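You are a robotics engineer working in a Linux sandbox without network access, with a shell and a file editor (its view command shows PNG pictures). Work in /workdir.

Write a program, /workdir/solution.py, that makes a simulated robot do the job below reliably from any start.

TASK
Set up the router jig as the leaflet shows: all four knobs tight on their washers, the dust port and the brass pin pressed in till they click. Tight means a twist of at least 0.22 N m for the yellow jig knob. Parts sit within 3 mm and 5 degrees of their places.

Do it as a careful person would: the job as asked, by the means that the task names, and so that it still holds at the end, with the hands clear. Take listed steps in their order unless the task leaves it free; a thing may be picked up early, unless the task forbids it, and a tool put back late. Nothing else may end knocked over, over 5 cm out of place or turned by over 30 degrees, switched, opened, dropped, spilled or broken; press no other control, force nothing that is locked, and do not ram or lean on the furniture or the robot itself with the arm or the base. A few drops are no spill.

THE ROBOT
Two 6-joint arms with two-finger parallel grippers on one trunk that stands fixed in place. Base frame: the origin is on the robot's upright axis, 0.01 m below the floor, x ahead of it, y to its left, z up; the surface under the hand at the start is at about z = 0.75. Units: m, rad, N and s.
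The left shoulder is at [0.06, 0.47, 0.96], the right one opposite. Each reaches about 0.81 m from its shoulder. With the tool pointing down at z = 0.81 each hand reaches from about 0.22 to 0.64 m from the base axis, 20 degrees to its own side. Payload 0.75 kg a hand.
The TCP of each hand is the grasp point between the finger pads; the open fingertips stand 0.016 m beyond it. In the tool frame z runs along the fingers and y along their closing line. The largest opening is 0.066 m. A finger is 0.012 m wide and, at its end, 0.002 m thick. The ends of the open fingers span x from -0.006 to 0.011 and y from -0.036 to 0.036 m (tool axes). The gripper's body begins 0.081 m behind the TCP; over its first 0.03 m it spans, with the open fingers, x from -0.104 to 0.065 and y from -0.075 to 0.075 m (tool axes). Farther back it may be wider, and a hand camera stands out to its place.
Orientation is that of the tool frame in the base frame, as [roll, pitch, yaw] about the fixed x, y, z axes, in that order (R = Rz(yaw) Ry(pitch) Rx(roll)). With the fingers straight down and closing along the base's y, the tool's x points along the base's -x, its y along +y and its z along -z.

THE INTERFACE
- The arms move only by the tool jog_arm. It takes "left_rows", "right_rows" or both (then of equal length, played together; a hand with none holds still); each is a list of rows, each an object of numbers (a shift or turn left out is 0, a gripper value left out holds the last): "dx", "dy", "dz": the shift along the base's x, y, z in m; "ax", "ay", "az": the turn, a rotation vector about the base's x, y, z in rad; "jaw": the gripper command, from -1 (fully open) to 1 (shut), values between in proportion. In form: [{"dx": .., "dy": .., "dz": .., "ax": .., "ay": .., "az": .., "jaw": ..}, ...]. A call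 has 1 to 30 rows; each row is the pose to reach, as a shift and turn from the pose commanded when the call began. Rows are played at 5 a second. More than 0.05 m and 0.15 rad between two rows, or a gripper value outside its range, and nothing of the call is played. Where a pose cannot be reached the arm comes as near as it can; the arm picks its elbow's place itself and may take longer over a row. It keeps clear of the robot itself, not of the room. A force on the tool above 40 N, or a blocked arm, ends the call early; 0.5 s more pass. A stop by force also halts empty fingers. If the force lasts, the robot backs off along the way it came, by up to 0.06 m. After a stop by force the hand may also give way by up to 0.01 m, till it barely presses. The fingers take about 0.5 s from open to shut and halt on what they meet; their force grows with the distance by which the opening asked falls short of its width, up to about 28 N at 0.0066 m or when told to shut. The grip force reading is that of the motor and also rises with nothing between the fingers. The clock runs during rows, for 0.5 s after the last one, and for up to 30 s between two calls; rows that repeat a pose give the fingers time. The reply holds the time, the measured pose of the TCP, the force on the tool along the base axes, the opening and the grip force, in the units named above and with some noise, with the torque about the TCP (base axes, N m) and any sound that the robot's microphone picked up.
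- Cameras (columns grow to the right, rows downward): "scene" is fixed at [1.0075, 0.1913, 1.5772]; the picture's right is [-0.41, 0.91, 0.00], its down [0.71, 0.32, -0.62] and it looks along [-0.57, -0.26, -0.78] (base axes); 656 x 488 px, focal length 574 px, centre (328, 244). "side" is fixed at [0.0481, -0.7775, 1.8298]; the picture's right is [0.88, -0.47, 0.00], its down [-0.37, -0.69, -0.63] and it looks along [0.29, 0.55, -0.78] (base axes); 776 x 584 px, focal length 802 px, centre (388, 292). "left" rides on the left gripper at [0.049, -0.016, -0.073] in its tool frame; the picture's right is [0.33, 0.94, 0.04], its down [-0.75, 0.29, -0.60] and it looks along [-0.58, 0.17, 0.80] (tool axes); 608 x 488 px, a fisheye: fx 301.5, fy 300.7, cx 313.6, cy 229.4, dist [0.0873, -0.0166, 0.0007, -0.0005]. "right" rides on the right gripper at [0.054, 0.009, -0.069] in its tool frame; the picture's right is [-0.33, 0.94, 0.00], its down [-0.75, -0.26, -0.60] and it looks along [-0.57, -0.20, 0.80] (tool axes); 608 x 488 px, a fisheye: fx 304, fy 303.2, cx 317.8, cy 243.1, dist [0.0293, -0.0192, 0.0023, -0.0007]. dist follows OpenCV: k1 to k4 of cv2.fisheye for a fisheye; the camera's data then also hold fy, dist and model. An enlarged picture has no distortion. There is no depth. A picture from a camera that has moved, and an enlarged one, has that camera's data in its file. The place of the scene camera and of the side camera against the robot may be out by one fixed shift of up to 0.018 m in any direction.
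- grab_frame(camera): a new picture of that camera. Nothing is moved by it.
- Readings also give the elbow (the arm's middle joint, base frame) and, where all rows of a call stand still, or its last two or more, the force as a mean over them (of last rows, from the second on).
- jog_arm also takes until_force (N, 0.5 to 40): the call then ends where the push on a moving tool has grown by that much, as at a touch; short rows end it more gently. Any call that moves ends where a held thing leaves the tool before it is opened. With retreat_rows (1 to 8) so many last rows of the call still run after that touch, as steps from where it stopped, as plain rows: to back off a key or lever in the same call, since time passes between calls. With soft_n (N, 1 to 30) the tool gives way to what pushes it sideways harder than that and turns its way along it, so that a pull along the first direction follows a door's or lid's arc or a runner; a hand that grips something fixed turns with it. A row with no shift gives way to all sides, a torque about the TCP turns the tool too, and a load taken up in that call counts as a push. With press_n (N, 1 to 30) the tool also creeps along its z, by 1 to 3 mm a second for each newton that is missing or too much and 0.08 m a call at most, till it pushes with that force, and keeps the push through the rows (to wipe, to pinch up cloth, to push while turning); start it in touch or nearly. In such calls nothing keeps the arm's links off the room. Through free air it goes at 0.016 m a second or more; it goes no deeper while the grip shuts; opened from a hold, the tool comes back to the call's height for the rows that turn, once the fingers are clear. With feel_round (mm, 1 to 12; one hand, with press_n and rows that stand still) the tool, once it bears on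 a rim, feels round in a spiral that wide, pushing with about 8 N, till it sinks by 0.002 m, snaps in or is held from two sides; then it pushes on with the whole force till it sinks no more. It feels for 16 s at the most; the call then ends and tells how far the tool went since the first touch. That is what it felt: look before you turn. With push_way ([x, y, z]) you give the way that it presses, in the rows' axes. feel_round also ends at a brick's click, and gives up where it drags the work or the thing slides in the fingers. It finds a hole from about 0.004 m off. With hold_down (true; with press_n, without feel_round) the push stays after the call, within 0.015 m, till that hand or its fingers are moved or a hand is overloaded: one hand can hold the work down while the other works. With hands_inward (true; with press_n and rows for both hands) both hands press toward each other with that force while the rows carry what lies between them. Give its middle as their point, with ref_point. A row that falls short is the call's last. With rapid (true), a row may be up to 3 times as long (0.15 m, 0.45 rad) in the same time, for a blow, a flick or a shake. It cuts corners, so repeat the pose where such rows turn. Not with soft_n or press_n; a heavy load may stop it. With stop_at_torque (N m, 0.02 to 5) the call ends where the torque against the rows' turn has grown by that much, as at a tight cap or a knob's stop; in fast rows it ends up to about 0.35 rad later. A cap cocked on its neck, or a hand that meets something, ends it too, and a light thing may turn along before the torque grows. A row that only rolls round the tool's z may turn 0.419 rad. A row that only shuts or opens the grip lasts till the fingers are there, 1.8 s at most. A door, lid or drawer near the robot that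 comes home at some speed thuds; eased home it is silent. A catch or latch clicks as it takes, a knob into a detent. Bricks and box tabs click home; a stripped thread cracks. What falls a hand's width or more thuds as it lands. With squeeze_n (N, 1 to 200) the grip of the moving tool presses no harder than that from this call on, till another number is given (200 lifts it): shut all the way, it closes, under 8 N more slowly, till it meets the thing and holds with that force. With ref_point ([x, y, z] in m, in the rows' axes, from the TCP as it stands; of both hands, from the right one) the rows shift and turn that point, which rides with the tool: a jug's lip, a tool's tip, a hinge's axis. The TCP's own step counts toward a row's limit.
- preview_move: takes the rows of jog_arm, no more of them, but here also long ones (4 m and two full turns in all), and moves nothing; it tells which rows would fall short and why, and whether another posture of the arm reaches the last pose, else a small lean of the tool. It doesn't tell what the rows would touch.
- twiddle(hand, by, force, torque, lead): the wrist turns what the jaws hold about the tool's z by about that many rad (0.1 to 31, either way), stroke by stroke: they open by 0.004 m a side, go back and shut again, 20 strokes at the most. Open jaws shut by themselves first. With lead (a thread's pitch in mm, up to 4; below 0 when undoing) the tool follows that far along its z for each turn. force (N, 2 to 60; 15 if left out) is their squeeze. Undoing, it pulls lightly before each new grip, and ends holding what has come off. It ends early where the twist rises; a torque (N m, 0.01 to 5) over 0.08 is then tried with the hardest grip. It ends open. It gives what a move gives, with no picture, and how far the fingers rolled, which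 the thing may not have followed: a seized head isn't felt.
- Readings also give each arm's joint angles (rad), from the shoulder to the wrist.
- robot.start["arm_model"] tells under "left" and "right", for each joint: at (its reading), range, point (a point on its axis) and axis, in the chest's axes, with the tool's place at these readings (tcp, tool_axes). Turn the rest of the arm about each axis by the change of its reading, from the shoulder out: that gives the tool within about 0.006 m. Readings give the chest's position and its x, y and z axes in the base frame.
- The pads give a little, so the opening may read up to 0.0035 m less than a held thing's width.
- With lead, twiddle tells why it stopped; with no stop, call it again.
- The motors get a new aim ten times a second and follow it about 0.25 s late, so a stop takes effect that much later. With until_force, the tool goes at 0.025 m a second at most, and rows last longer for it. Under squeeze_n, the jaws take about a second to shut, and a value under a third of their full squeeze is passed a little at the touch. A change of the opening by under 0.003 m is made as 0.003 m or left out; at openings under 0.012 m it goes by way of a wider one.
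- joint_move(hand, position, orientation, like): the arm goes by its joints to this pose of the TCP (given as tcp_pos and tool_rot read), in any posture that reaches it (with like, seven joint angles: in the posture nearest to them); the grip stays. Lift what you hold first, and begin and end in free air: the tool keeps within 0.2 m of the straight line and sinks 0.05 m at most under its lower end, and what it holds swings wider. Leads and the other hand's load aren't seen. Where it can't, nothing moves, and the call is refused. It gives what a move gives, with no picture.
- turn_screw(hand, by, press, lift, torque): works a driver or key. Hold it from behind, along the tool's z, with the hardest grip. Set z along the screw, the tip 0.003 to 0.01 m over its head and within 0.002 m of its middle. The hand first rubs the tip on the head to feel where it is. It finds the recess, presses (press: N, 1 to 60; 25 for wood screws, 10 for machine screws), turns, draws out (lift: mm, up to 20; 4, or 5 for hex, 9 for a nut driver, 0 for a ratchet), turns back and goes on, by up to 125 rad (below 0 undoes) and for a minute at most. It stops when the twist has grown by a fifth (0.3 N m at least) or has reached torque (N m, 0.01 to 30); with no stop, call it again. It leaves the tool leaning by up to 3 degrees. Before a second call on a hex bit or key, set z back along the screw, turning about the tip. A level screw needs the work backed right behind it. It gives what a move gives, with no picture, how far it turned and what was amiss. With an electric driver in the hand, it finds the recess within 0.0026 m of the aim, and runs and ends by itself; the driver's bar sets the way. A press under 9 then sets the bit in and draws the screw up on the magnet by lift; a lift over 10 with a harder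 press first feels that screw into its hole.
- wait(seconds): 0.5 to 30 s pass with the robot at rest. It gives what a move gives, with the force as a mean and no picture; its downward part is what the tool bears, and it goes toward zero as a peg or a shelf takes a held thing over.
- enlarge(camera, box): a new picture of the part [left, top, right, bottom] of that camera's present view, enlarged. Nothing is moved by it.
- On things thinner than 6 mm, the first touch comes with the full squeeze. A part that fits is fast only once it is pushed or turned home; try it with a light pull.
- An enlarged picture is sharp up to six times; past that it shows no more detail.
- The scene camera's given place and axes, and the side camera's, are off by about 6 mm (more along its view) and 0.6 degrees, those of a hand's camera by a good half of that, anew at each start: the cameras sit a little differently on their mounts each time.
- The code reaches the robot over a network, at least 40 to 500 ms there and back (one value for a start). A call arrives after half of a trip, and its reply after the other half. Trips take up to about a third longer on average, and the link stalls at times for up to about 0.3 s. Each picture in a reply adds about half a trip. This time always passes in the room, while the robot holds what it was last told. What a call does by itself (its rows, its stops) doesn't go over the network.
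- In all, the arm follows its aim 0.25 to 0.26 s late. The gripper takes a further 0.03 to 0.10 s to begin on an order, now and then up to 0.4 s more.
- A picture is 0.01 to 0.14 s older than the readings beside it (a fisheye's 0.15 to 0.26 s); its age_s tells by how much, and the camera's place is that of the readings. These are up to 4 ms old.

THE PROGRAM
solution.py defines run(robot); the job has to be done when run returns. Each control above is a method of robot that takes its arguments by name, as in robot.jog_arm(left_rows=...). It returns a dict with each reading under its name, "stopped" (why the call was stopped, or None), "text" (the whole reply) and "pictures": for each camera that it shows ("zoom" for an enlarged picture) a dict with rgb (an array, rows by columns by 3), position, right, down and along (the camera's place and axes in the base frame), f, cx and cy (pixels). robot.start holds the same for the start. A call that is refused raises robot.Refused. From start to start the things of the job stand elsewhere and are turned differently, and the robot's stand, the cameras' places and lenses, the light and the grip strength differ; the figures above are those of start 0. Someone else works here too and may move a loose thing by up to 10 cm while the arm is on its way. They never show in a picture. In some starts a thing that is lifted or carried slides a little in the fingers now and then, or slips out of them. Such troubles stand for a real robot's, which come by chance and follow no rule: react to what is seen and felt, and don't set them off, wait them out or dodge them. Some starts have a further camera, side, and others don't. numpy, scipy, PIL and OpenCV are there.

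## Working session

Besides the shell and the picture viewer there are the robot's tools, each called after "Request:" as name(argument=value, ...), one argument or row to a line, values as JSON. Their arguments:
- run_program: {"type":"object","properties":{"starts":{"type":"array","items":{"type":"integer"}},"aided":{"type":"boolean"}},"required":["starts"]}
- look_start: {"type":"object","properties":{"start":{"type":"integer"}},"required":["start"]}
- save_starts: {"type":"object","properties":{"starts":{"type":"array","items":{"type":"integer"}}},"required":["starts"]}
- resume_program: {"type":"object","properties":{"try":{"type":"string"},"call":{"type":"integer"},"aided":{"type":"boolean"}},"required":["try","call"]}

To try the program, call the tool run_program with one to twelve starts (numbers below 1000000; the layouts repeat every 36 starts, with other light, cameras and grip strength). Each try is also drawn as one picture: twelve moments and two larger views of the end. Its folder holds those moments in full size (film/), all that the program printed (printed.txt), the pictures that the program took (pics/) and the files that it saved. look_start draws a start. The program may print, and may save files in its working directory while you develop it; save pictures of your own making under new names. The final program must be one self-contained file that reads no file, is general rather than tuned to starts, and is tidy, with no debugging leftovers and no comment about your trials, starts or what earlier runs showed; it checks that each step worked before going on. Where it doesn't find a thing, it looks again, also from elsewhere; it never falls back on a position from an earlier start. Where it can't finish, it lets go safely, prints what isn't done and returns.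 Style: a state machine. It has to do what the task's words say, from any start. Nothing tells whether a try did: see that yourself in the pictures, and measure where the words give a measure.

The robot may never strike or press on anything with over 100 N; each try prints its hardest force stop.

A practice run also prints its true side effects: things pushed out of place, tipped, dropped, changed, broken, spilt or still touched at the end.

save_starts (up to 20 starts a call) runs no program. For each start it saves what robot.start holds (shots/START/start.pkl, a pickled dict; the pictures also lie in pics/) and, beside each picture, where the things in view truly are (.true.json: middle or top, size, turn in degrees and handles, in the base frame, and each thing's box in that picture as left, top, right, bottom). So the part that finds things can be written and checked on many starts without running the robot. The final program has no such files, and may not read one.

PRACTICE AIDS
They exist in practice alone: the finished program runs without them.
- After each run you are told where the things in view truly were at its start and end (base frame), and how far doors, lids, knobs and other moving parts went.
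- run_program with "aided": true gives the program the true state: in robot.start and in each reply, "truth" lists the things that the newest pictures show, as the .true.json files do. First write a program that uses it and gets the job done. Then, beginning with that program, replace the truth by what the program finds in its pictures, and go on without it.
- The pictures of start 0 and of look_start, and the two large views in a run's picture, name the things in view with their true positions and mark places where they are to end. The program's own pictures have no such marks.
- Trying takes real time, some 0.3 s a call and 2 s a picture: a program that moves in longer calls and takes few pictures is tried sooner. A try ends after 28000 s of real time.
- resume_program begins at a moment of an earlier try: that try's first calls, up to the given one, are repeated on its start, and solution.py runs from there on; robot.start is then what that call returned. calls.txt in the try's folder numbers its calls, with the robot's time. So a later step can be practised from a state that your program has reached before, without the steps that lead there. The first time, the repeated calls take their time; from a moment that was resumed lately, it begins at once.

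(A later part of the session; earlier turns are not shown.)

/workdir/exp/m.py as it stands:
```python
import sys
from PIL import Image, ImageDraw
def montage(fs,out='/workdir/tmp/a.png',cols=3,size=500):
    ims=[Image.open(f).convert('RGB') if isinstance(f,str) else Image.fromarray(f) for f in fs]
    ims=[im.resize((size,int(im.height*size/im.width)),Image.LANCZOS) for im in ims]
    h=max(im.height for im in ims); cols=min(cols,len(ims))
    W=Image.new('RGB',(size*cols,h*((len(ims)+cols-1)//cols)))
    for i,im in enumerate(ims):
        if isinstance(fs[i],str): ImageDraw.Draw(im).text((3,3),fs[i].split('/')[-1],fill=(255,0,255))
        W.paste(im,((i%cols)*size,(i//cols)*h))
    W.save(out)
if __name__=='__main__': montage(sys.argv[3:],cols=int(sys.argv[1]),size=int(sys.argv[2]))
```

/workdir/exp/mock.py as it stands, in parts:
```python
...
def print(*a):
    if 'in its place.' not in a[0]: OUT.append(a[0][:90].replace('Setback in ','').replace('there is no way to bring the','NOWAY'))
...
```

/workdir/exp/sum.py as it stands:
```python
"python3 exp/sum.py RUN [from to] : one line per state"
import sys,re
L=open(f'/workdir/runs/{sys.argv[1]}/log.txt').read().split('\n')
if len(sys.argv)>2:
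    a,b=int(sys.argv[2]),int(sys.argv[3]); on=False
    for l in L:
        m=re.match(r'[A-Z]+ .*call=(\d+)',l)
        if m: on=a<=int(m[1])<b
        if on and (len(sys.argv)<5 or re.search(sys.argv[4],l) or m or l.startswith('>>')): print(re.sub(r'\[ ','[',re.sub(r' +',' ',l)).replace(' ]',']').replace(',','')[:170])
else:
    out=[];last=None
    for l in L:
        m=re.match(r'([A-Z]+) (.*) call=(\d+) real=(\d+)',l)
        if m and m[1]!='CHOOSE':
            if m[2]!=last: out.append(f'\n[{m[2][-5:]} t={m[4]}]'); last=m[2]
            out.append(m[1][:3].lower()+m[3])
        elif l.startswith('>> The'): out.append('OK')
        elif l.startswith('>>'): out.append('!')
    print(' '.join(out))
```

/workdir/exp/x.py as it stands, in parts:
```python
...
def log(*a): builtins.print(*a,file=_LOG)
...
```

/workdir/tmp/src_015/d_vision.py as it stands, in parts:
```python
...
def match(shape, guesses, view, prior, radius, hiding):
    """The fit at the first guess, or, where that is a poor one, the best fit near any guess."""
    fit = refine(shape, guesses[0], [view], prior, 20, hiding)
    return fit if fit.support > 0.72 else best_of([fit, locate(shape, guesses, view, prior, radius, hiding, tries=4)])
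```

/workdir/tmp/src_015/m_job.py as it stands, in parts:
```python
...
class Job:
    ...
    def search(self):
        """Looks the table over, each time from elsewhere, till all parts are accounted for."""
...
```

Request:
run_program(
  starts=[0,1,2,4,5,6,7,11,13,18],
  aided=true,
)

```text
start 0: the program ran to its end; ended at 1202 s after 757 calls; force stops 3, the hardest at 40 N; side effects: none; picture: runs/015_start0/film.png
truly, at the start (base frame, m): router jig base middle [0.492, -0.027, 0.799], turned -95.0 degrees; beech jig fence middle [0.345, 0.025, 0.778], turned -88.0 degrees; red feather comb middle [0.602, 0.259, 0.767], turned -141.0 degrees; red feather comb middle [0.409, 0.227, 0.767], turned 50.0 degrees; thick nylon washer middle [0.568, -0.207, 0.763], turned -71.0 degrees; thick nylon washer middle [0.255, -0.225, 0.754], turned -123.0 degrees; thick nylon washer middle [0.634, -0.077, 0.754], turned 143.0 degrees; thick nylon washer middle [0.322, -0.361, 0.763], turned 116.0 degrees; yellow jig knob middle [0.514, -0.353, 0.77], turned -177.0 degrees; yellow jig knob middle [0.597, -0.388, 0.76], turned 30.0 degrees; yellow jig knob middle [0.384, -0.254, 0.77], turned -170.0 degrees; yellow jig knob middle [0.461, -0.231, 0.77], turned 97.0 degrees; dust port middle [0.493, 0.358, 0.772], turned 10.0 degrees; brass starting pin middle [0.313, 0.233, 0.765], turned 108.0 degrees; router jig parts board middle [0.441, -0.023, 0.76], turned -95.0 degrees
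truly, at the end (base frame, m): router jig base middle [0.474, -0.028, 0.799], turned -102.0 degrees; beech jig fence middle [0.525, -0.039, 0.801], turned -102.0 degrees; red feather comb middle [0.601, 0.259, 0.767], turned -141.0 degrees; red feather comb middle [0.409, 0.227, 0.767], turned 50.0 degrees; thick nylon washer middle [0.567, -0.206, 0.763], turned -71.0 degrees; thick nylon washer middle [0.255, -0.225, 0.754], turned -123.0 degrees; thick nylon washer middle [0.634, -0.077, 0.754], turned 143.0 degrees; thick nylon washer middle [0.322, -0.361, 0.763], turned 116.0 degrees; yellow jig knob middle [0.513, -0.353, 0.77], turned -177.0 degrees; yellow jig knob middle [0.597, -0.388, 0.76], turned 30.0 degrees; yellow jig knob middle [0.383, -0.254, 0.77], turned -170.0 degrees; yellow jig knob middle [0.461, -0.231, 0.77], turned 97.0 degrees; dust port middle [0.531, -0.044, 0.838], turned -177.0 degrees; brass starting pin middle [0.505, 0.092, 0.792], turned -161.0 degrees
Setback in CHECK: the dust port is not down yet
Setback in CHECK: the dust port is not down yet
Setback in CHECK: the dust port is not in its place
Not done: dust port, comb, comb, washer, washer, washer, washer, knob, knob, knob, knob
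real 1400 cpu 151

start 1: the program ran to its end; ended at 2984 s after 1643 calls; force stops 0; side effects: none; picture: runs/015_start1/film.png
truly, at the start (base frame, m): router jig base middle [0.51, 0.002, 0.796], turned -93.0 degrees; beech jig fence middle [0.354, -0.023, 0.775], turned 94.0 degrees; red feather comb middle [0.542, 0.298, 0.764], turned -99.0 degrees; red feather comb middle [0.345, 0.174, 0.764], turned 160.0 degrees; thick nylon washer middle [0.35, -0.398, 0.76], turned 153.0 degrees; thick nylon washer middle [0.292, -0.059, 0.756], turned 26.0 degrees; thick nylon washer middle [0.613, -0.375, 0.76], turned 0.0 degrees; thick nylon washer middle [0.431, -0.262, 0.76], turned 79.0 degrees; yellow jig knob middle [0.446, -0.375, 0.767], turned 50.0 degrees; yellow jig knob middle [0.709, -0.327, 0.758], turned 72.0 degrees; yellow jig knob middle [0.493, -0.236, 0.767], turned 163.0 degrees; yellow jig knob middle [0.634, -0.123, 0.758], turned -45.0 degrees; dust port middle [0.291, 0.346, 0.77], turned -135.0 degrees; brass starting pin middle [0.278, 0.051, 0.757], turned -145.0 degrees; router jig parts board middle [0.451, -0.016, 0.757], turned -86.0 degrees
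truly, at the end (base frame, m): router jig base middle [0.433, 0.059, 0.796], turned -112.0 degrees; beech jig fence middle [0.48, 0.04, 0.798], turned -112.0 degrees; red feather comb middle [0.386, 0.012, 0.788], turned -113.0 degrees; red feather comb middle [0.436, 0.131, 0.788], turned -112.0 degrees; thick nylon washer middle [0.35, -0.398, 0.76], turned 153.0 degrees; thick nylon washer middle [0.292, -0.059, 0.756], turned 26.0 degrees; thick nylon washer middle [0.613, -0.375, 0.76], turned 0.0 degrees; thick nylon washer middle [0.442, -0.053, 0.82], turned 161.0 degrees; yellow jig knob middle [0.446, -0.375, 0.767], turned 50.0 degrees; yellow jig knob middle [0.709, -0.327, 0.758], turned 72.0 degrees; yellow jig knob middle [0.442, -0.054, 0.835], turned 55.0 degrees; yellow jig knob middle [0.634, -0.123, 0.758], turned -45.0 degrees; dust port middle [0.483, 0.04, 0.828], turned 60.0 degrees; brass starting pin middle [0.278, 0.051, 0.757], turned -136.0 degrees
Setback in TAKE: the brass pin is not where it was
Setback in TAKE: the brass pin is not where it was
Setback in TAKE: the brass pin is not where it was
Setback in TAKE: the brass pin is not where it was
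Setback in TAKE: the brass pin is not where it was
Setback in TAKE: the brass pin is not where it was
SKIP brass pin
Setback in TAKE: the fence is not where it was
Setback in TAKE: the washer is not where it was
Setback in TAKE: the washer is not where it was
Setback in TAKE: the washer is not where it was
Setback in TAKE: the washer is not where it was
Setback in TAKE: the washer is not where it was
Setback in TAKE: the washer is not where it was
Setback in TAKE: the washer is not where it was
SKIP washer
Setback in TAKE: the washer is not where it was
Setback in TAKE: the washer is not where it was
Setback in TAKE: the washer is not where it was
Setback in TAKE: the washer is not where it was
Setback in TAKE: the washer is not where it was
Setback in TAKE: the washer is not where it was
SKIP washer
Setback in TAKE: the washer is not where it was
Setback in TAKE: the washer is not where it was
Setback in TAKE: the washer is not where it was
Setback in TAKE: the washer is not where it was
Setback in TAKE: the washer is not where it was
Setback in TAKE: the washer is not where it was
SKIP washer
The jig is set up.
real 3116 cpu 315

start 2: the program ran to its end; ended at 983 s after 561 calls; force stops 0; side effects: none; picture: runs/015_start2/film.png
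truly, at the start (base frame, m): router jig base middle [0.546, 0.033, 0.796], turned -97.0 degrees; beech jig fence middle [0.351, 0.186, 0.774], turned 96.0 degrees; red feather comb middle [0.623, 0.338, 0.763], turned -123.0 degrees; red feather comb middle [0.674, 0.212, 0.754], turned 81.0 degrees; thick nylon washer middle [0.501, -0.323, 0.759], turned 134.0 degrees; thick nylon washer middle [0.646, -0.292, 0.759], turned 144.0 degrees; thick nylon washer middle [0.306, -0.131, 0.749], turned -173.0 degrees; thick nylon washer middle [0.393, -0.225, 0.759], turned 101.0 degrees; yellow jig knob middle [0.669, -0.185, 0.756], turned -42.0 degrees; yellow jig knob middle [0.463, -0.23, 0.766], turned -79.0 degrees; yellow jig knob middle [0.338, -0.278, 0.766], turned -168.0 degrees; yellow jig knob middle [0.6, -0.225, 0.766], turned 174.0 degrees; dust port middle [0.551, 0.472, 0.758], turned 169.0 degrees; brass starting pin middle [0.292, 0.146, 0.752], turned -126.0 degrees; router jig parts board middle [0.48, 0.043, 0.756], turned -88.0 degrees
truly, at the end (base frame, m): router jig base middle [0.546, 0.033, 0.796], turned -97.0 degrees; beech jig fence middle [0.351, 0.186, 0.774], turned 96.0 degrees; red feather comb middle [0.623, 0.338, 0.763], turned -123.0 degrees; red feather comb middle [0.674, 0.212, 0.754], turned 81.0 degrees; thick nylon washer middle [0.501, -0.323, 0.759], turned 134.0 degrees; thick nylon washer middle [0.646, -0.292, 0.759], turned 144.0 degrees; thick nylon washer middle [0.306, -0.131, 0.749], turned -173.0 degrees; thick nylon washer middle [0.393, -0.225, 0.759], turned 101.0 degrees; yellow jig knob middle [0.669, -0.185, 0.756], turned -42.0 degrees; yellow jig knob middle [0.463, -0.23, 0.766], turned -79.0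 degrees; yellow jig knob middle [0.338, -0.278, 0.766], turned -168.0 degrees; yellow jig knob middle [0.6, -0.225, 0.766], turned 174.0 degrees; dust port middle [0.551, 0.472, 0.758], turned 169.0 degrees; brass starting pin middle [0.292, 0.146, 0.752], turned -126.0 degrees
Setback in SEARCH: the left camera can't get there
Not done: brass pin, fence, dust port, comb, comb, washer, washer, washer, washer, knob, knob, knob, knob
real 1069 cpu 139

start 4: the program ran to its end; ended at 1481 s after 816 calls; force stops 1, the hardest at 40 N; side effects: none; picture: runs/015_start4/film.png
truly, at the start (base frame, m): router jig base middle [0.547, -0.002, 0.795], turned -73.0 degrees; beech jig fence middle [0.314, 0.08, 0.769], turned -79.0 degrees; red feather comb middle [0.603, 0.273, 0.764], turned -5.0 degrees; red feather comb middle [0.383, 0.384, 0.76], turned -148.0 degrees; thick nylon washer middle [0.684, -0.337, 0.759], turned -177.0 degrees; thick nylon washer middle [0.362, -0.113, 0.758], turned 107.0 degrees; thick nylon washer middle [0.4, -0.169, 0.759], turned -3.0 degrees; thick nylon washer middle [0.544, -0.215, 0.759], turned 163.0 degrees; yellow jig knob middle [0.692, -0.272, 0.766], turned -136.0 degrees; yellow jig knob middle [0.385, -0.217, 0.766], turned 103.0 degrees; yellow jig knob middle [0.523, -0.293, 0.766], turned -107.0 degrees; yellow jig knob middle [0.417, -0.403, 0.766], turned 88.0 degrees; dust port middle [0.526, 0.262, 0.768], turned 134.0 degrees; brass starting pin middle [0.359, 0.286, 0.761], turned 174.0 degrees; router jig parts board middle [0.509, -0.024, 0.756], turned -83.0 degrees
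truly, at the end (base frame, m): router jig base middle [0.473, 0.044, 0.795], turned -85.0 degrees; beech jig fence middle [0.524, 0.049, 0.797], turned -85.0 degrees; red feather comb middle [0.603, 0.273, 0.764], turned -5.0 degrees; red feather comb middle [0.383, 0.384, 0.76], turned -148.0 degrees; thick nylon washer middle [0.684, -0.337, 0.759], turned -177.0 degrees; thick nylon washer middle [0.362, -0.113, 0.758], turned 107.0 degrees; thick nylon washer middle [0.4, -0.169, 0.759], turned -3.0 degrees; thick nylon washer middle [0.544, -0.215, 0.759], turned 163.0 degrees; yellow jig knob middle [0.692, -0.272, 0.766], turned -136.0 degrees; yellow jig knob middle [0.385, -0.217, 0.766], turned 103.0 degrees; yellow jig knob middle [0.523, -0.293, 0.766], turned -107.0 degrees; yellow jig knob middle [0.417, -0.403, 0.766], turned 88.0 degrees; dust port middle [0.712, 0.081, 0.759], turned 62.0 degrees; brass starting pin middle [0.468, 0.167, 0.788], turned 65.0 degrees
Setback in CHECK: the dust port is not in its place
Not done: dust port, comb, comb, washer, washer, washer, washer, knob, knob, knob, knob
real 1739 cpu 246

start 5: the program ran to its end; ended at 1906 s after 1143 calls; force stops 0; side effects: none; picture: runs/015_start5/film.png
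truly, at the start (base frame, m): router jig base middle [0.585, 0.051, 0.789], turned 77.0 degrees; beech jig fence middle [0.377, -0.017, 0.767], turned 88.0 degrees; red feather comb middle [0.491, 0.383, 0.757], turned -22.0 degrees; red feather comb middle [0.392, 0.317, 0.757], turned -82.0 degrees; thick nylon washer middle [0.603, -0.207, 0.752], turned 149.0 degrees; thick nylon washer middle [0.352, -0.242, 0.752], turned 116.0 degrees; thick nylon washer middle [0.29, 0.064, 0.743], turned 16.0 degrees; thick nylon washer middle [0.581, -0.28, 0.752], turned -104.0 degrees; yellow jig knob middle [0.655, -0.166, 0.749], turned 115.0 degrees; yellow jig knob middle [0.301, -0.231, 0.75], turned -99.0 degrees; yellow jig knob middle [0.477, -0.405, 0.759], turned 35.0 degrees; yellow jig knob middle [0.423, -0.3, 0.759], turned -130.0 degrees; dust port middle [0.447, 0.186, 0.761], turned -29.0 degrees; brass starting pin middle [0.415, 0.032, 0.755], turned -61.0 degrees; router jig parts board middle [0.478, -0.02, 0.749], turned -92.0 degrees
truly, at the end (base frame, m): router jig base middle [0.404, -0.007, 0.789], turned 83.0 degrees; beech jig fence middle [0.351, 0.0, 0.791], turned 83.0 degrees; red feather comb middle [0.437, 0.055, 0.781], turned 83.0 degrees; red feather comb middle [0.421, -0.079, 0.781], turned 83.0 degrees; thick nylon washer middle [0.364, 0.105, 0.815], turned 170.0 degrees; thick nylon washer middle [0.338, -0.105, 0.815], turned 136.0 degrees; thick nylon washer middle [0.434, -0.06, 0.794], turned 60.0 degrees; thick nylon washer middle [0.45, 0.073, 0.794], turned -127.0 degrees; yellow jig knob middle [0.434, -0.061, 0.809], turned 81.0 degrees; yellow jig knob middle [0.45, 0.073, 0.809], turned 109.0 degrees; yellow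 jig knob middle [0.364, 0.105, 0.83], turned 107.0 degrees; yellow jig knob middle [0.338, -0.105, 0.83], turned -146.0 degrees; dust port middle [0.348, 0.0, 0.822], turned -164.0 degrees; brass starting pin middle [0.382, -0.132, 0.782], turned -96.0 degrees
Setback in TAKE: the brass pin doesn't show in the fingers
The jig is set up.
real 3160 cpu 123

start 6: the program ran to its end; ended at 1363 s after 733 calls; force stops 0; side effects: none; picture: runs/015_start6/film.png
truly, at the start (base frame, m): router jig base middle [0.513, -0.127, 0.782], turned -108.0 degrees; beech jig fence middle [0.376, 0.077, 0.76], turned -91.0 degrees; red feather comb middle [0.628, 0.251, 0.749], turned 123.0 degrees; red feather comb middle [0.511, 0.305, 0.747], turned 24.0 degrees; thick nylon washer middle [0.445, -0.485, 0.745], turned 113.0 degrees; thick nylon washer middle [0.335, -0.367, 0.745], turned -24.0 degrees; thick nylon washer middle [0.29, -0.066, 0.735], turned -154.0 degrees; thick nylon washer middle [0.535, -0.394, 0.745], turned 149.0 degrees; yellow jig knob middle [0.387, -0.294, 0.752], turned 17.0 degrees; yellow jig knob middle [0.243, -0.46, 0.742], turned -70.0 degrees; yellow jig knob middle [0.305, -0.305, 0.752], turned 151.0 degrees; yellow jig knob middle [0.36, -0.47, 0.752], turned 87.0 degrees; dust port middle [0.498, 0.223, 0.755], turned -91.0 degrees; brass starting pin middle [0.466, 0.075, 0.747], turned -119.0 degrees; router jig parts board middle [0.471, -0.112, 0.741], turned -97.0 degrees
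truly, at the end (base frame, m): router jig base middle [0.49, -0.099, 0.782], turned -94.0 degrees; beech jig fence middle [0.544, -0.102, 0.784], turned -94.0 degrees; red feather comb middle [0.628, 0.251, 0.749], turned 123.0 degrees; red feather comb middle [0.511, 0.305, 0.747], turned 24.0 degrees; thick nylon washer middle [0.445, -0.485, 0.745], turned 113.0 degrees; thick nylon washer middle [0.335, -0.367, 0.745], turned -24.0 degrees; thick nylon washer middle [0.29, -0.066, 0.735], turned -154.0 degrees; thick nylon washer middle [0.535, -0.394, 0.745], turned 149.0 degrees; yellow jig knob middle [0.387, -0.294, 0.752], turned 17.0 degrees; yellow jig knob middle [0.243, -0.46, 0.742], turned -70.0 degrees; yellow jig knob middle [0.305, -0.305, 0.752], turned 151.0 degrees; yellow jig knob middle [0.36, -0.47, 0.752], turned 87.0 degrees; dust port middle [0.544, -0.1, 0.819], turned -161.0 degrees; brass starting pin middle [0.505, 0.029, 0.775], turned 89.0 degrees
Setback in CHECK: the dust port is not down yet
Setback in CHECK: the dust port is not in its place
Not done: dust port, comb, comb, washer, washer, washer, washer, knob, knob, knob, knob
real 1425 cpu 151

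start 7: the program ran to its end; ended at 3410 s after 1937 calls; force stops 0; side effects: none; picture: runs/015_start7/film.png
truly, at the start (base frame, m): router jig base middle [0.538, -0.06, 0.789], turned -87.0 degrees; beech jig fence middle [0.398, -0.113, 0.767], turned -94.0 degrees; red feather comb middle [0.664, 0.22, 0.756], turned 34.0 degrees; red feather comb middle [0.328, -0.016, 0.756], turned -104.0 degrees; thick nylon washer middle [0.652, -0.273, 0.741], turned -96.0 degrees; thick nylon washer middle [0.517, -0.249, 0.751], turned 6.0 degrees; thick nylon washer middle [0.328, -0.448, 0.751], turned -101.0 degrees; thick nylon washer middle [0.294, -0.199, 0.747], turned 154.0 degrees; yellow jig knob middle [0.454, -0.265, 0.758], turned 5.0 degrees; yellow jig knob middle [0.592, -0.353, 0.758], turned 69.0 degrees; yellow jig knob middle [0.34, -0.375, 0.758], turned -173.0 degrees; yellow jig knob middle [0.506, -0.414, 0.758], turned 100.0 degrees; dust port middle [0.419, 0.223, 0.76], turned 38.0 degrees; brass starting pin middle [0.401, 0.067, 0.753], turned -62.0 degrees; router jig parts board middle [0.482, -0.057, 0.748], turned -96.0 degrees
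truly, at the end (base frame, m): router jig base middle [0.424, -0.005, 0.789], turned -86.0 degrees; beech jig fence middle [0.479, -0.001, 0.791], turned -86.0 degrees; red feather comb middle [0.392, 0.066, 0.78], turned -86.0 degrees; red feather comb middle [0.402, -0.073, 0.78], turned -87.0 degrees; thick nylon washer middle [0.393, -0.095, 0.794], turned -71.0 degrees; thick nylon washer middle [0.487, -0.11, 0.816], turned -49.0 degrees; thick nylon washer middle [0.47, 0.109, 0.816], turned 172.0 degrees; thick nylon washer middle [0.294, -0.199, 0.747], turned 154.0 degrees; yellow jig knob middle [0.47, 0.108, 0.832], turned -6.0 degrees; yellow jig knob middle [0.592, -0.353, 0.758], turned 69.0 degrees; yellow jig knob middle [0.393, -0.095, 0.81], turned -64.0 degrees; yellow jig knob middle [0.487, -0.11, 0.832], turned 161.0 degrees; dust port middle [0.482, -0.001, 0.824], turned 162.0 degrees; brass starting pin middle [0.42, 0.126, 0.782], turned -149.0 degrees
Setback in TAKE: the washer doesn't show in the fingers
Setback in CHOOSE: there is no way to bring the washer to its place
Setback in CHOOSE: there is no way to bring the washer to its place
Setback in CHOOSE: there is no way to bring the washer to its place
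Setback in CHOOSE: there is no way to bring the washer to its place
Setback in CHOOSE: there is no way to bring the washer to its place
Setback in CHOOSE: there is no way to bring the washer to its place
SKIP washer
The jig is set up.
real 4131 cpu 389

start 11: the program ran to its end; ended at 1243 s after 776 calls; force stops 4, the hardest at 40 N; side effects: none; picture: runs/015_start11/film.png
truly, at the start (base frame, m): router jig base middle [0.499, -0.01, 0.795], turned -86.0 degrees; beech jig fence middle [0.351, 0.0, 0.774], turned 96.0 degrees; red feather comb middle [0.419, 0.371, 0.763], turned -157.0 degrees; red feather comb middle [0.378, 0.266, 0.763], turned -99.0 degrees; thick nylon washer middle [0.582, -0.303, 0.759], turned 125.0 degrees; thick nylon washer middle [0.29, -0.299, 0.759], turned 94.0 degrees; thick nylon washer middle [0.511, -0.364, 0.759], turned 111.0 degrees; thick nylon washer middle [0.27, 0.102, 0.749], turned 139.0 degrees; yellow jig knob middle [0.548, -0.206, 0.766], turned 135.0 degrees; yellow jig knob middle [0.29, -0.376, 0.766], turned -81.0 degrees; yellow jig knob middle [0.462, -0.238, 0.766], turned -9.0 degrees; yellow jig knob middle [0.29, -0.053, 0.766], turned -6.0 degrees; dust port middle [0.319, 0.318, 0.769], turned 39.0 degrees; brass starting pin middle [0.309, 0.208, 0.761], turned -44.0 degrees; router jig parts board middle [0.44, -0.002, 0.756], turned -91.0 degrees
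truly, at the end (base frame, m): router jig base middle [0.459, 0.027, 0.795], turned -84.0 degrees; beech jig fence middle [0.511, 0.033, 0.797], turned -84.0 degrees; red feather comb middle [0.419, 0.371, 0.763], turned -157.0 degrees; red feather comb middle [0.378, 0.266, 0.763], turned -99.0 degrees; thick nylon washer middle [0.582, -0.303, 0.759], turned 125.0 degrees; thick nylon washer middle [0.29, -0.299, 0.759], turned 94.0 degrees; thick nylon washer middle [0.511, -0.364, 0.759], turned 111.0 degrees; thick nylon washer middle [0.27, 0.102, 0.749], turned 139.0 degrees; yellow jig knob middle [0.548, -0.206, 0.766], turned 135.0 degrees; yellow jig knob middle [0.29, -0.376, 0.766], turned -81.0 degrees; yellow jig knob middle [0.462, -0.238, 0.766], turned -9.0 degrees; yellow jig knob middle [0.29, -0.053, 0.766], turned -6.0 degrees; dust port middle [0.515, 0.036, 0.831], turned -160.0 degrees; brass starting pin middle [0.452, 0.152, 0.789], turned 64.0 degrees
Setback in CHECK: the dust port is not down yet
Setback in CHECK: the dust port is not down yet
Setback in CHECK: the dust port is not down yet
Setback in CHECK: the dust port is not in its place
Not done: dust port, comb, comb, washer, washer, washer, washer, knob, knob, knob, knob
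real 1439 cpu 132

start 13: the program ran to its end; ended at 3613 s after 2270 calls; force stops 0; side effects: rjig knob3 is still touched; picture: runs/015_start13/film.png
truly, at the start (base frame, m): router jig base middle [0.494, -0.006, 0.8], turned 83.0 degrees; beech jig fence middle [0.336, -0.044, 0.778], turned 85.0 degrees; red feather comb middle [0.59, 0.193, 0.767], turned 62.0 degrees; red feather comb middle [0.336, 0.228, 0.767], turned -93.0 degrees; thick nylon washer middle [0.608, -0.305, 0.753], turned 29.0 degrees; thick nylon washer middle [0.425, -0.31, 0.763], turned -107.0 degrees; thick nylon washer middle [0.353, -0.215, 0.763], turned 9.0 degrees; thick nylon washer middle [0.574, -0.384, 0.76], turned 158.0 degrees; yellow jig knob middle [0.271, -0.264, 0.769], turned -16.0 degrees; yellow jig knob middle [0.593, -0.247, 0.76], turned 175.0 degrees; yellow jig knob middle [0.412, -0.403, 0.769], turned -11.0 degrees; yellow jig knob middle [0.497, -0.327, 0.769], turned -81.0 degrees; dust port middle [0.369, 0.328, 0.772], turned 112.0 degrees; brass starting pin middle [0.398, 0.237, 0.765], turned -45.0 degrees; router jig parts board middle [0.437, -0.036, 0.759], turned -95.0 degrees
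truly, at the end (base frame, m): router jig base middle [0.419, 0.024, 0.8], turned 68.0 degrees; beech jig fence middle [0.361, -0.289, 0.778], turned -139.0 degrees; red feather comb middle [0.418, -0.05, 0.791], turned 69.0 degrees; red feather comb middle [0.467, 0.074, 0.791], turned 69.0 degrees; thick nylon washer middle [0.435, -0.036, 0.804], turned 81.0 degrees; thick nylon washer middle [0.425, -0.31, 0.763], turned -107.0 degrees; thick nylon washer middle [0.485, 0.089, 0.804], turned 105.0 degrees; thick nylon washer middle [0.574, -0.384, 0.76], turned 158.0 degrees; yellow jig knob middle [0.271, -0.264, 0.769], turned -16.0 degrees; yellow jig knob middle [0.593, -0.247, 0.76], turned 175.0 degrees; yellow jig knob middle [0.412, -0.403, 0.769], turned -11.0 degrees; yellow jig knob middle [0.484, 0.089, 0.823], turned 47.0 degrees; dust port middle [0.369, 0.328, 0.772], turned 112.0 degrees; brass starting pin middle [0.367, -0.091, 0.793], turned -113.0 degrees; router jig parts board middle [0.437, -0.036, 0.759], turned -95.0 degrees; blue work t-shirt middle [0.792, 0.239, 0.792], its own corners (two of the hem, then the upper outer ends) [[0.698, 0.239, 0.752], [0.804, 0.256, 0.75], [0.702, 0.117, 0.761], [0.729, 0.304, 0.75]], the middle of its top edge [0.9, 0.199, 0.753], 12% lying open
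Setback in CARRY: the brass pin doesn't show in the fingers
Setback in TAKE: the fence is not where it was
Setback in SEARCH: the right arm's move ended early: out of reach
Setback in SEARCH: the right arm's move ended early: out of reach
Setback in SEARCH: the right arm's move ended early: out of reach
Setback in SEARCH: the right arm's move ended early: out of reach
Setback in SEARCH: the right arm's move ended early: out of reach
SKIP fence
Setback in SEARCH: the right arm's move ended early: out of reach
SKIP fence
Setback in SEARCH: the right arm's move ended early: out of reach
SKIP fence
Setback in SEARCH: the right arm's move ended early: out of reach
SKIP fence
Setback in SEARCH: the right arm's move ended early: out of reach
SKIP fence
Setback in TAKE: the comb doesn't show in the fingers
TIMEOUT
real 4203 cpu 680

start 18: the program ran to its end; ended at 2024 s after 1274 calls; force stops 1, the hardest at 40 N; side effects: none; picture: runs/015_start18/film.png
truly, at the start (base frame, m): router jig base middle [0.508, -0.042, 0.793], turned -103.0 degrees; beech jig fence middle [0.347, -0.024, 0.77], turned 87.0 degrees; red feather comb middle [0.453, 0.22, 0.76], turned 156.0 degrees; red feather comb middle [0.336, 0.255, 0.76], turned -161.0 degrees; thick nylon washer middle [0.483, -0.329, 0.755], turned -62.0 degrees; thick nylon washer middle [0.607, -0.43, 0.745], turned -59.0 degrees; thick nylon washer middle [0.66, -0.162, 0.745], turned -123.0 degrees; thick nylon washer middle [0.337, -0.203, 0.755], turned -118.0 degrees; yellow jig knob middle [0.296, -0.16, 0.762], turned 73.0 degrees; yellow jig knob middle [0.418, -0.334, 0.762], turned 115.0 degrees; yellow jig knob middle [0.292, -0.281, 0.762], turned -93.0 degrees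; yellow jig knob middle [0.288, -0.093, 0.762], turned 52.0 degrees; dust port middle [0.588, 0.167, 0.765], turned 46.0 degrees; brass starting pin middle [0.532, 0.27, 0.758], turned 4.0 degrees; router jig parts board middle [0.449, -0.03, 0.752], turned -93.0 degrees
truly, at the end (base frame, m): router jig base middle [0.43, -0.029, 0.793], turned -76.0 degrees; beech jig fence middle [0.482, -0.016, 0.795], turned -76.0 degrees; red feather comb middle [0.387, 0.033, 0.784], turned -76.0 degrees; red feather comb middle [0.421, -0.099, 0.784], turned -76.0 degrees; thick nylon washer middle [0.508, -0.12, 0.819], turned -40.0 degrees; thick nylon washer middle [0.415, -0.122, 0.797], turned 101.0 degrees; thick nylon washer middle [0.382, 0.011, 0.797], turned -61.0 degrees; thick nylon washer middle [0.456, 0.088, 0.819], turned 2.0 degrees; yellow jig knob middle [0.382, 0.011, 0.813], turned -143.0 degrees; yellow jig knob middle [0.508, -0.12, 0.834], turned 110.0 degrees; yellow jig knob middle [0.415, -0.121, 0.813], turned -128.0 degrees; yellow jig knob middle [0.456, 0.088, 0.834], turned 79.0 degrees; dust port middle [0.487, -0.016, 0.831], turned 172.0 degrees; brass starting pin middle [0.404, 0.097, 0.785], turned 148.0 degrees
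Setback in TAKE: the washer is not where it was
The jig is set up.
real 3386 cpu 117
```

```bash
cd /workdir; cat tmp/mock1.txt | cut -c1-140 | grep -v "\['The jig is set up.'\]"; for s in 0 4 6 11 18; do echo == $s; python3 exp/sum.py 015_start$s | grep port; done
```

```text
8 takes=5 pulls=4 10s ['CHOOSE: NOWAY comb to its place', 'Not done: comb, washer, washer, washer, washer, knob, knob, knob, knob'] 
16 takes=8 pulls=2 81s ['CHOOSE: NOWAY washer to its place', 'CHOOSE: NOWAY washer to its place', 'CHOOSE: NOWAY washer to its place'] Not d
21 takes=10 pulls=2 29s ['CARRY: there is no place for the comb', 'Not done: comb, washer, washer, washer, washer, knob, knob, knob, knob'] 
25 takes=17 pulls=3 53s ['CHOOSE: NOWAY knob to its place', 'Not done: knob'] 
26 takes=5 pulls=2 12s ['CHOOSE: NOWAY comb to its place', 'Not done: comb, washer, washer, washer, washer, knob, knob, knob, knob'] 
27 takes=6 pulls=3 17s ['CHOOSE: NOWAY comb to its place', 'Not done: comb, washer, washer, washer, washer, knob, knob, knob, knob'] 
== 0
[ port t=604] tak317 car328 che349 pre351 che381 ! rec383 sea389 che389 pre391 che424 ! rec426 sea432 che432 pre434 che469 ! rec484 sea489 sea616 fin753 !
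== 4
[ port t=1059] tak494 car511 tak520 car529 che549 pre551 che581 ! rec595 sea600 fin811 !
== 6
[ port t=695] tak351 car364 tak373 car391 che411 pre413 che447 ! rec449 sea454 che454 ! rec470 sea475 sea590 fin728 !
== 11
[ port t=588] tak301 car311 che348 pre350 che386 ! rec388 sea393 che393 pre395 che425 ! rec427 sea432 che432 pre434 che461 ! rec463 sea468 che468 pre470 che507 ! rec522 sea527 sea642 fin771 !
== 18
[ port t=663] tak326 car340 tak350 car362 che382 pre384 che420 OK 
```

```bash
cd /workdir && python3 exp/sum.py 015_start0 328 426; echo; python3 exp/sum.py 015_start18 382 425
```

```text
CARRY dust port call=328 real=619 cpu=52
 dest True [533.9 -36.6 818.5] lean 50 cam -0.8
 #46 dust port sup=0.79/0.69 n=273 d=[0.5 0.2 -0.1] [-2. -20. 3.]
 #47 jig sup=0.85/0.78 n=324 d=[-0.5 1. -0.5] [-0. -0. -3.]
 #48 dust port sup=0.83/0.76 n=161 d=[0.4 0.3 -0.] [11. 5. 3.]
 offset [-0.1 -1.6 17.7] tilt 16 F [-8.7 11.0 1.3]
 trim [-1.4 0.3 0.9] [5. 3. -2.] call 344
 #49 dust port sup=0.83/0.73 n=122 d=[0.6 0.2 -0.] [-3. -21. 3.]
 offset [-0.1 0.4 5.7] tilt 23 F [-8.1 8.5 6.3]
CHECK dust port call=349 real=664 cpu=53
 #50 jig sup=0.79/0.67 n=278 d=[-0.7 0.1 -1.4] [0. -0. 1.]
 #51 inspect True sup=0.74 n=253 [-0.2 0.5 5.3] tilt 22
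PRESS dust port call=351 real=667 cpu=53
 #52 jig sup=0.82/0.72 n=269 d=[0.9 -1.7 0.4] [1. -0. 3.]
 #53 inspect True sup=0.88 n=284 [-1. 0.2 4.8] tilt 45
 trim [0.1 -0.2 -0.7] [0. 0. 4.] call 361
 push 3 F [-8.1 -7.8 5.4] tip [-2.9 2. 1.6] lean 18
 push 3 F [-10.3 -9.1 5.6] tip [-4.9 3.4 1.2] lean 18
 push 7 F [-6.1 -3.1 13.4] tip [-6.5 4.8 0.7] lean 18
 push 7 F [-8.8 -5.0 13.4] tip [-8.5 6.7 1.1] lean 18
 push 11 F [-11.9 -5.9 15.8] tip [-10.5 8.5 0.5] lean 18
 push 11 F [-13.4 -5.3 15.8] tip [-12. 10. 0.9] lean 18
 push 14 F [-4.6 4.0 21.7] tip [-13.9 11.5 0.] lean 18
 push 14 F [-8.6 -0.4 20.7] tip [-15.7 13. 0.] lean 18
 push 17 F [-15.8 -5.0 22.2] tip [-18.2 15.1 0.8] lean 18
 push 17 F [-8.5 3.4 23.4] tip [-20.2 16.3 -0.2] lean 18
 push 20 F [-19.1 -6.1 25.4] tip [-22.6 16.8 -0.5] lean 18
 push 20 F [-19.8 -6.5 26.6] tip [-25. 17.6 -0.9] lean 18
 push 23 F [-24.0 -9.3 28.5] tip [-27.1 18.9 0.1] lean 18
 push 23 F [-24.3 -8.4 29.4] tip [-29.3 20. -0.9] lean 18
 jog377 q6=-0.11 w=21.2 g=0.9 F [-4.0 -4.0 5.0] M [0.18 0.07 0.07] ['stopped in row 2 (right hand): the force on the tool passed its limit at 40 N (the readings are from 
CHECK dust port call=381 real=713 cpu=54
 #54 jig sup=0.84/0.76 n=269 d=[0.1 0.5 0.4] [0. -0. 1.]
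 #55 inspect True sup=0.84 n=290 [-0.9 -0.6 3.6] tilt 151
>> Setback in CHECK: the dust port is not down yet
RECOVER dust port call=383 real=717 cpu=55
 #56 jig sup=0.86/0.84 n=391 d=[0.2 0.5 0.9] [0. -0. -4.]
SEARCH dust port call=389 real=726 cpu=55
CHOOSE dust port call=389 real=726 cpu=55
CHECK dust port call=389 real=726 cpu=55
 #57 jig sup=0.84/0.78 n=487 d=[0.2 -0.1 0.8] [0. -1. -0.]
 #58 inspect True sup=0.67 n=132 [-0.5 0.3 3.8] tilt 99
PRESS dust port call=391 real=728 cpu=56
 #59 jig sup=0.83/0.75 n=269 d=[-0.1 -1.7 -0.2] [-0. -0. 3.]
 #60 inspect True sup=0.85 n=280 [-1.1 -0.5 3.6] tilt 152
 trim [-0.3 -0. -0.2] [2. 3. 0.] call 400
 push 3 F [-7.8 -7.6 2.1] tip [-0.1 -1.2 -3.5] lean 18
 push 3 F [-7.6 -6.4 7.3] tip [0.5 -2. -2.7] lean 18
 push 7 F [-6.2 -6.8 10.5] tip [0.7 -2.9 -4.1] lean 18
 push 7 F [-5.5 -7.4 11.8] tip [1.4 -3.5 -3.3] lean 18
 push 11 F [-1.6 -2.4 15.9] tip [1.5 -4.5 -4.1] lean 18
 push 11 F [-2.3 -4.1 16.9] tip [1.8 -5.4 -4.1] lean 18
 push 14 F [-5.4 -7.9 17.5] tip [2.1 -6.8 -5.2] lean 18
 push 14 F [0.7 -2.8 17.9] tip [2.6 -8.7 -10.5] lean 18
 push 17 F [8.3 3.1 31.9] tip [2.7 -10.7 -11.4] lean 18
 push 17 F [-9.6 -13.6 25.6] tip [3.1 -12.4 -11.3] lean 18
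 push 20 F [-5.2 -10.8 28.9] tip [3.7 -14.5 -11.6] lean 18
 push 20 F [-13.9 -20.2 28.0] tip [5.1 -16.1 -10.9] lean 18
 push 23 F [-14.0 -19.2 29.8] tip [5.8 -17.1 -11.1] lean 18
 push 23 F [-14.2 -19.7 30.1] tip [6.6 -18.3 -10.8] lean 18
 push 26 F [-4.1 -11.3 33.7] tip [6.4 -18.3 -10.8] lean 18
 push 26 F [-3.2 -12.0 33.3] tip [6.5 -18.7 -10.8] lean 18
 push 29 F [-7.3 -14.7 35.0] tip [6.7 -19.1 -10.8] lean 18
 push 29 F [-5.2 -13.8 34.1] tip [6.8 -19.4 -10.8] lean 18
 jog420 q6=-0.02 w=21.0 g=0.0 F [-2.4 -1.7 3.0] M [0.16 0.05 0.01] ['stopped in row 2 (right hand): the force on the tool passed its limit at 40 N (the readings are from 
CHECK dust port call=424 real=778 cpu=57
 #61 jig sup=0.86/0.81 n=276 d=[-0.9 1.1 -0.3] [0. -0. 0.]
 #62 inspect True sup=0.88 n=287 [0.7 1.4 5.6] tilt 141
>> Setback in CHECK: the dust port is not down yet

CHECK dust port call=382 real=766 cpu=56
 #48 jig sup=0.77/0.58 n=264 d=[0.2 -0.1 0.4] [-0. -1. 2.]
 #49 inspect True sup=0.77 n=286 [0.4 0.3 6.4] tilt 14
PRESS dust port call=384 real=769 cpu=57
 #50 jig sup=0.83/0.67 n=382 d=[-0.9 0.9 0.5] [-1. -0. -4.]
 #51 inspect True sup=0.90 n=304 [-0.1 0.1 6.7] tilt 13
 trim [-1.6 -0.7 -0.7] [-4. 3. -0.] call 401
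 push 3 F [-13.7 -12.8 3.0] tip [1.4 -0.2 0.4] lean 18
 push 3 F [-4.8 -4.4 3.9] tip [2.4 -0.4 0.4] lean 18
 push 7 F [13.1 6.6 14.7] tip [3.7 -2.8 -1.6] lean 18
 push 7 F [-0.7 -3.2 12.6] tip [4.9 -4.7 -1.6] lean 18
 push 11 F [10.7 3.1 19.4] tip [6.6 -7.8 -2.5] lean 18
 push 11 F [2.6 -3.5 17.5] tip [8.3 -10.7 -2.5] lean 18
 push 14 F [4.3 -2.3 19.4] tip [10.1 -13.7 -2.7] lean 18
 push 14 F [-5.6 -11.9 18.8] tip [11.9 -16.8 -2.8] lean 18
 push 17 F [-10.9 -16.6 19.7] tip [13.7 -20. -3.5] lean 18
 push 17 F [-10.8 -18.4 21.1] tip [15.2 -22.4 -3.6] lean 18
 push 20 F [-0.7 -10.8 25.3] tip [17.4 -24.7 -3.8] lean 18
 push 20 F [13.3 -1.3 31.8] tip [20.2 -26.6 -4.] lean 18
 push 23 F [-2.4 -14.4 30.2] tip [23.5 -28.8 -4.2] lean 18
 jog416 q6=2.81 w=22.6 g=1.4 F [-13.6 -10.8 -1.7] M [0.11 -0.16 0.04] ['stopped in row 2 (right hand): the force on the tool passed its limit at 40 N (the readings are fr
CHECK dust port call=420 real=827 cpu=57
 #52 jig sup=0.85/0.71 n=426 d=[-0.1 0.3 0.5] [-1. -1. -0.]
 #53 inspect True sup=0.60 n=300 [0.1 0.7 0.8] tilt 121
>> The dust port is in its place.
CHOOSE dust port call=422 real=830 cpu=58
 mover from [505.8 -40.2 -102.8] [((-52 -38) [423.0 -29.0 -84.0])] []
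PULL comb call=422 real=833 cpu=60
 #54 jig sup=0.88/0.85 n=205 d=[-0.9 -1.1 0.3] [-0. -1. 4.]
 trim [0.4 0.5 0.5] [1. -2. -2.] call 432
 jog433 q6=-0.82 w=7.3 g=23.9 F [-1.9 0.9 2.6] M [0.03 0.18 -0.06] []
 #55 jig sup=0.88/0.78 n=321 d=[6.3 7.3 0.9] [-1. -0. 145.]
 base now [426.7 -24.8 -75.2]
```

```bash
cd /workdir && cat > exp/prs.py <<'E'
"press summaries: python3 exp/prs.py RUNPREFIX"
import sys,re,glob,numpy as np
np.set_printoptions(suppress=True,precision=1,linewidth=200)
for d in sorted(glob.glob(f'/workdir/runs/{sys.argv[1]}*')):
    L=open(d+'/log.txt').read().split('\n'); cur=None
    for l in L+['END ']:
        if re.match('[A-Z]+ ',l) and cur and not l.startswith('CHECK'):
            print(d.split('start')[-1],cur['n'],cur['i'],' '.join(cur['p'][:1]+cur['p'][2::3])); cur=None
        if l.startswith('PRESS'): cur=dict(n=l.split()[2]+l.split()[3][4:],i=[],p=[],k=0)
        if cur:
            m=re.search(r'inspect (\w+).*\[(.*)\] tilt (\d+)',l)
            if m: cur['i'].append(f'{m[2].split()[2]}/{m[3]}')
            m=re.search(r'push (\d+) .*tip \[(.*)\] lean (\d+)',l)
            if m: v=[round(float(x)) for x in m[2].split()]; cur['p'].append(f'{m[1]}:{v[0]},{v[1]},{v[2]}'); cur['f']=m[1]; cur['i']+=['L'+m[3]]*(len(cur['p'])==1)
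            if 'heard' in l: cur['i'].append('SNAP@'+cur.get('f','0'))
E
python3 exp/prs.py 015 | tr -d "'"
```

```text
0 pin=246 [6.8/6, L0, SNAP@7, -0.3/5] 3:1,0,-2 7:2,1,-4 11:4,2,-5
0 port=351 [4.8/45, L18, 3.6/151] 3:-3,2,2 7:-6,5,1 11:-12,10,1 17:-18,15,1 20:-25,18,-1
0 port=391 [3.6/152, L18, 5.6/141] 3:0,-1,-4 7:1,-3,-4 11:2,-5,-4 17:3,-11,-11 20:5,-16,-11 26:6,-18,-11 29:7,-19,-11
0 port=434 [5.7/141, L18, 4.5/120, -1.8/121, -1.8/112, -1.6/115] 3:-1,-1,-4 7:-2,-2,-13 11:3,-6,-16 17:11,-13,-17 20:17,-19,-16 26:20,-25,-16 29:24,-32,-16
1 port=598 [5.3/52, L18, SNAP@17, 0.2/59] 3:0,1,0 7:-1,3,2 11:-1,5,1 17:-1,7,-1 20:-2,9,-4
11 pin=207 [7.1/43, L0, SNAP@20, -0.3/16] 3:2,0,-1 7:1,0,-2 11:1,0,-3 17:0,0,-3 20:-2,2,-7 26:-3,1,-7
11 port=350 [4.6/7, L14, 3.1/134] 3:0,0,4 7:-3,1,3 11:-5,2,2 17:-3,6,0 20:2,12,0 26:7,18,-1 29:11,24,-1
11 port=395 [2.8/132, L14, 2.8/130] 3:1,1,2 7:2,1,2 11:2,3,1 17:2,6,2 20:2,9,1 26:2,12,1
11 port=434 [2.7/128, L14, 3.2/149] 3:1,0,2 7:2,-1,2 11:0,-1,0 17:-2,1,1 20:-3,4,0 26:-2,6,0
11 port=470 [3./148, L14, -0.4/149, -1./119, -1.1/117, 2./101] 3:0,0,-2 7:-2,-2,-3 11:-5,-6,-5 17:-7,-7,-6 20:-9,-7,-7 26:-11,-9,-6 29:-14,-8,-7
13 pin=599 [7.2/15, L0, SNAP@14, 0.4/32] 3:1,0,0 7:1,-1,-1 11:1,-2,-3 17:2,-4,-7 20:3,-4,-7
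18 pin=238 [4.3/16, L10, SNAP@7, -0.1/12] 3:0,0,2 7:0,2,1 11:-2,4,-2
18 port=384 [6.7/13, L18, 0.8/121] 3:1,0,0 7:4,-3,-2 11:8,-11,-2 17:14,-20,-4 20:20,-27,-4
4 pin=409 [6.7/5, L0, SNAP@14, -0.5/5] 3:0,0,0 7:2,0,0 11:4,0,-3 17:2,0,-6 20:2,1,-6
4 port=551 [5.7/32, L14, 7.7/116, -0.3/113, 0.2/127, SNAP@20, -0.5/124] 3:-1,1,1 7:-2,1,0 11:-4,0,0 17:-6,4,-19
5 pin=230 [7.2/10, L0, SNAP@14, 0.1/2] 3:0,-1,-1 7:1,-1,-1 11:2,-2,-2 17:1,-3,-7 20:1,-3,-7
5 port=330 [5.7/25, L10, SNAP@7, -0.3/17] 3:0,0,0 7:-2,1,-2 11:-3,1,-4
6 pin=280 [7.5/13, L10, SNAP@14, 0.4/26] 3:1,0,0 7:2,0,-2 11:1,2,-3 17:0,4,-6 20:1,4,-7
6 port=413 [6.9/18, L10, 6.9/124] 3:-1,0,1 7:-3,0,1 11:-5,-2,0 17:-6,-1,-1 20:-7,2,-1 26:-9,5,-1 29:-12,7,-2 35:-14,8,-2
7 pin=364 [4.3/29, L14, SNAP@7, -0.1/21] 3:1,0,2 7:-1,1,-2 11:-2,2,-3
7 port=468 [5.9/32, L18, SNAP@11, -0.1/24] 3:0,1,0 7:-2,1,-1 11:-5,1,-4 17:-6,1,-4
```

```bash
cd /workdir && python3 exp/m.py 4 400 runs/015_start0/see05{3,5}.jpg runs/015_start0/see06{0,2}.jpg runs/015_start18/see05{1,3}.jpg $(python3 - <<'E'
import re
for s,a in((4,551),(6,413)):
    L=open(f'/workdir/runs/015_start{s}/log.txt').read(); L=L[L.index(f'call={a} '):]
    print(f'runs/015_start{s}/see{int(re.findall("#([0-9]+) inspect",L)[1]):03d}.jpg')
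E
)
```

```text
(no output)
```

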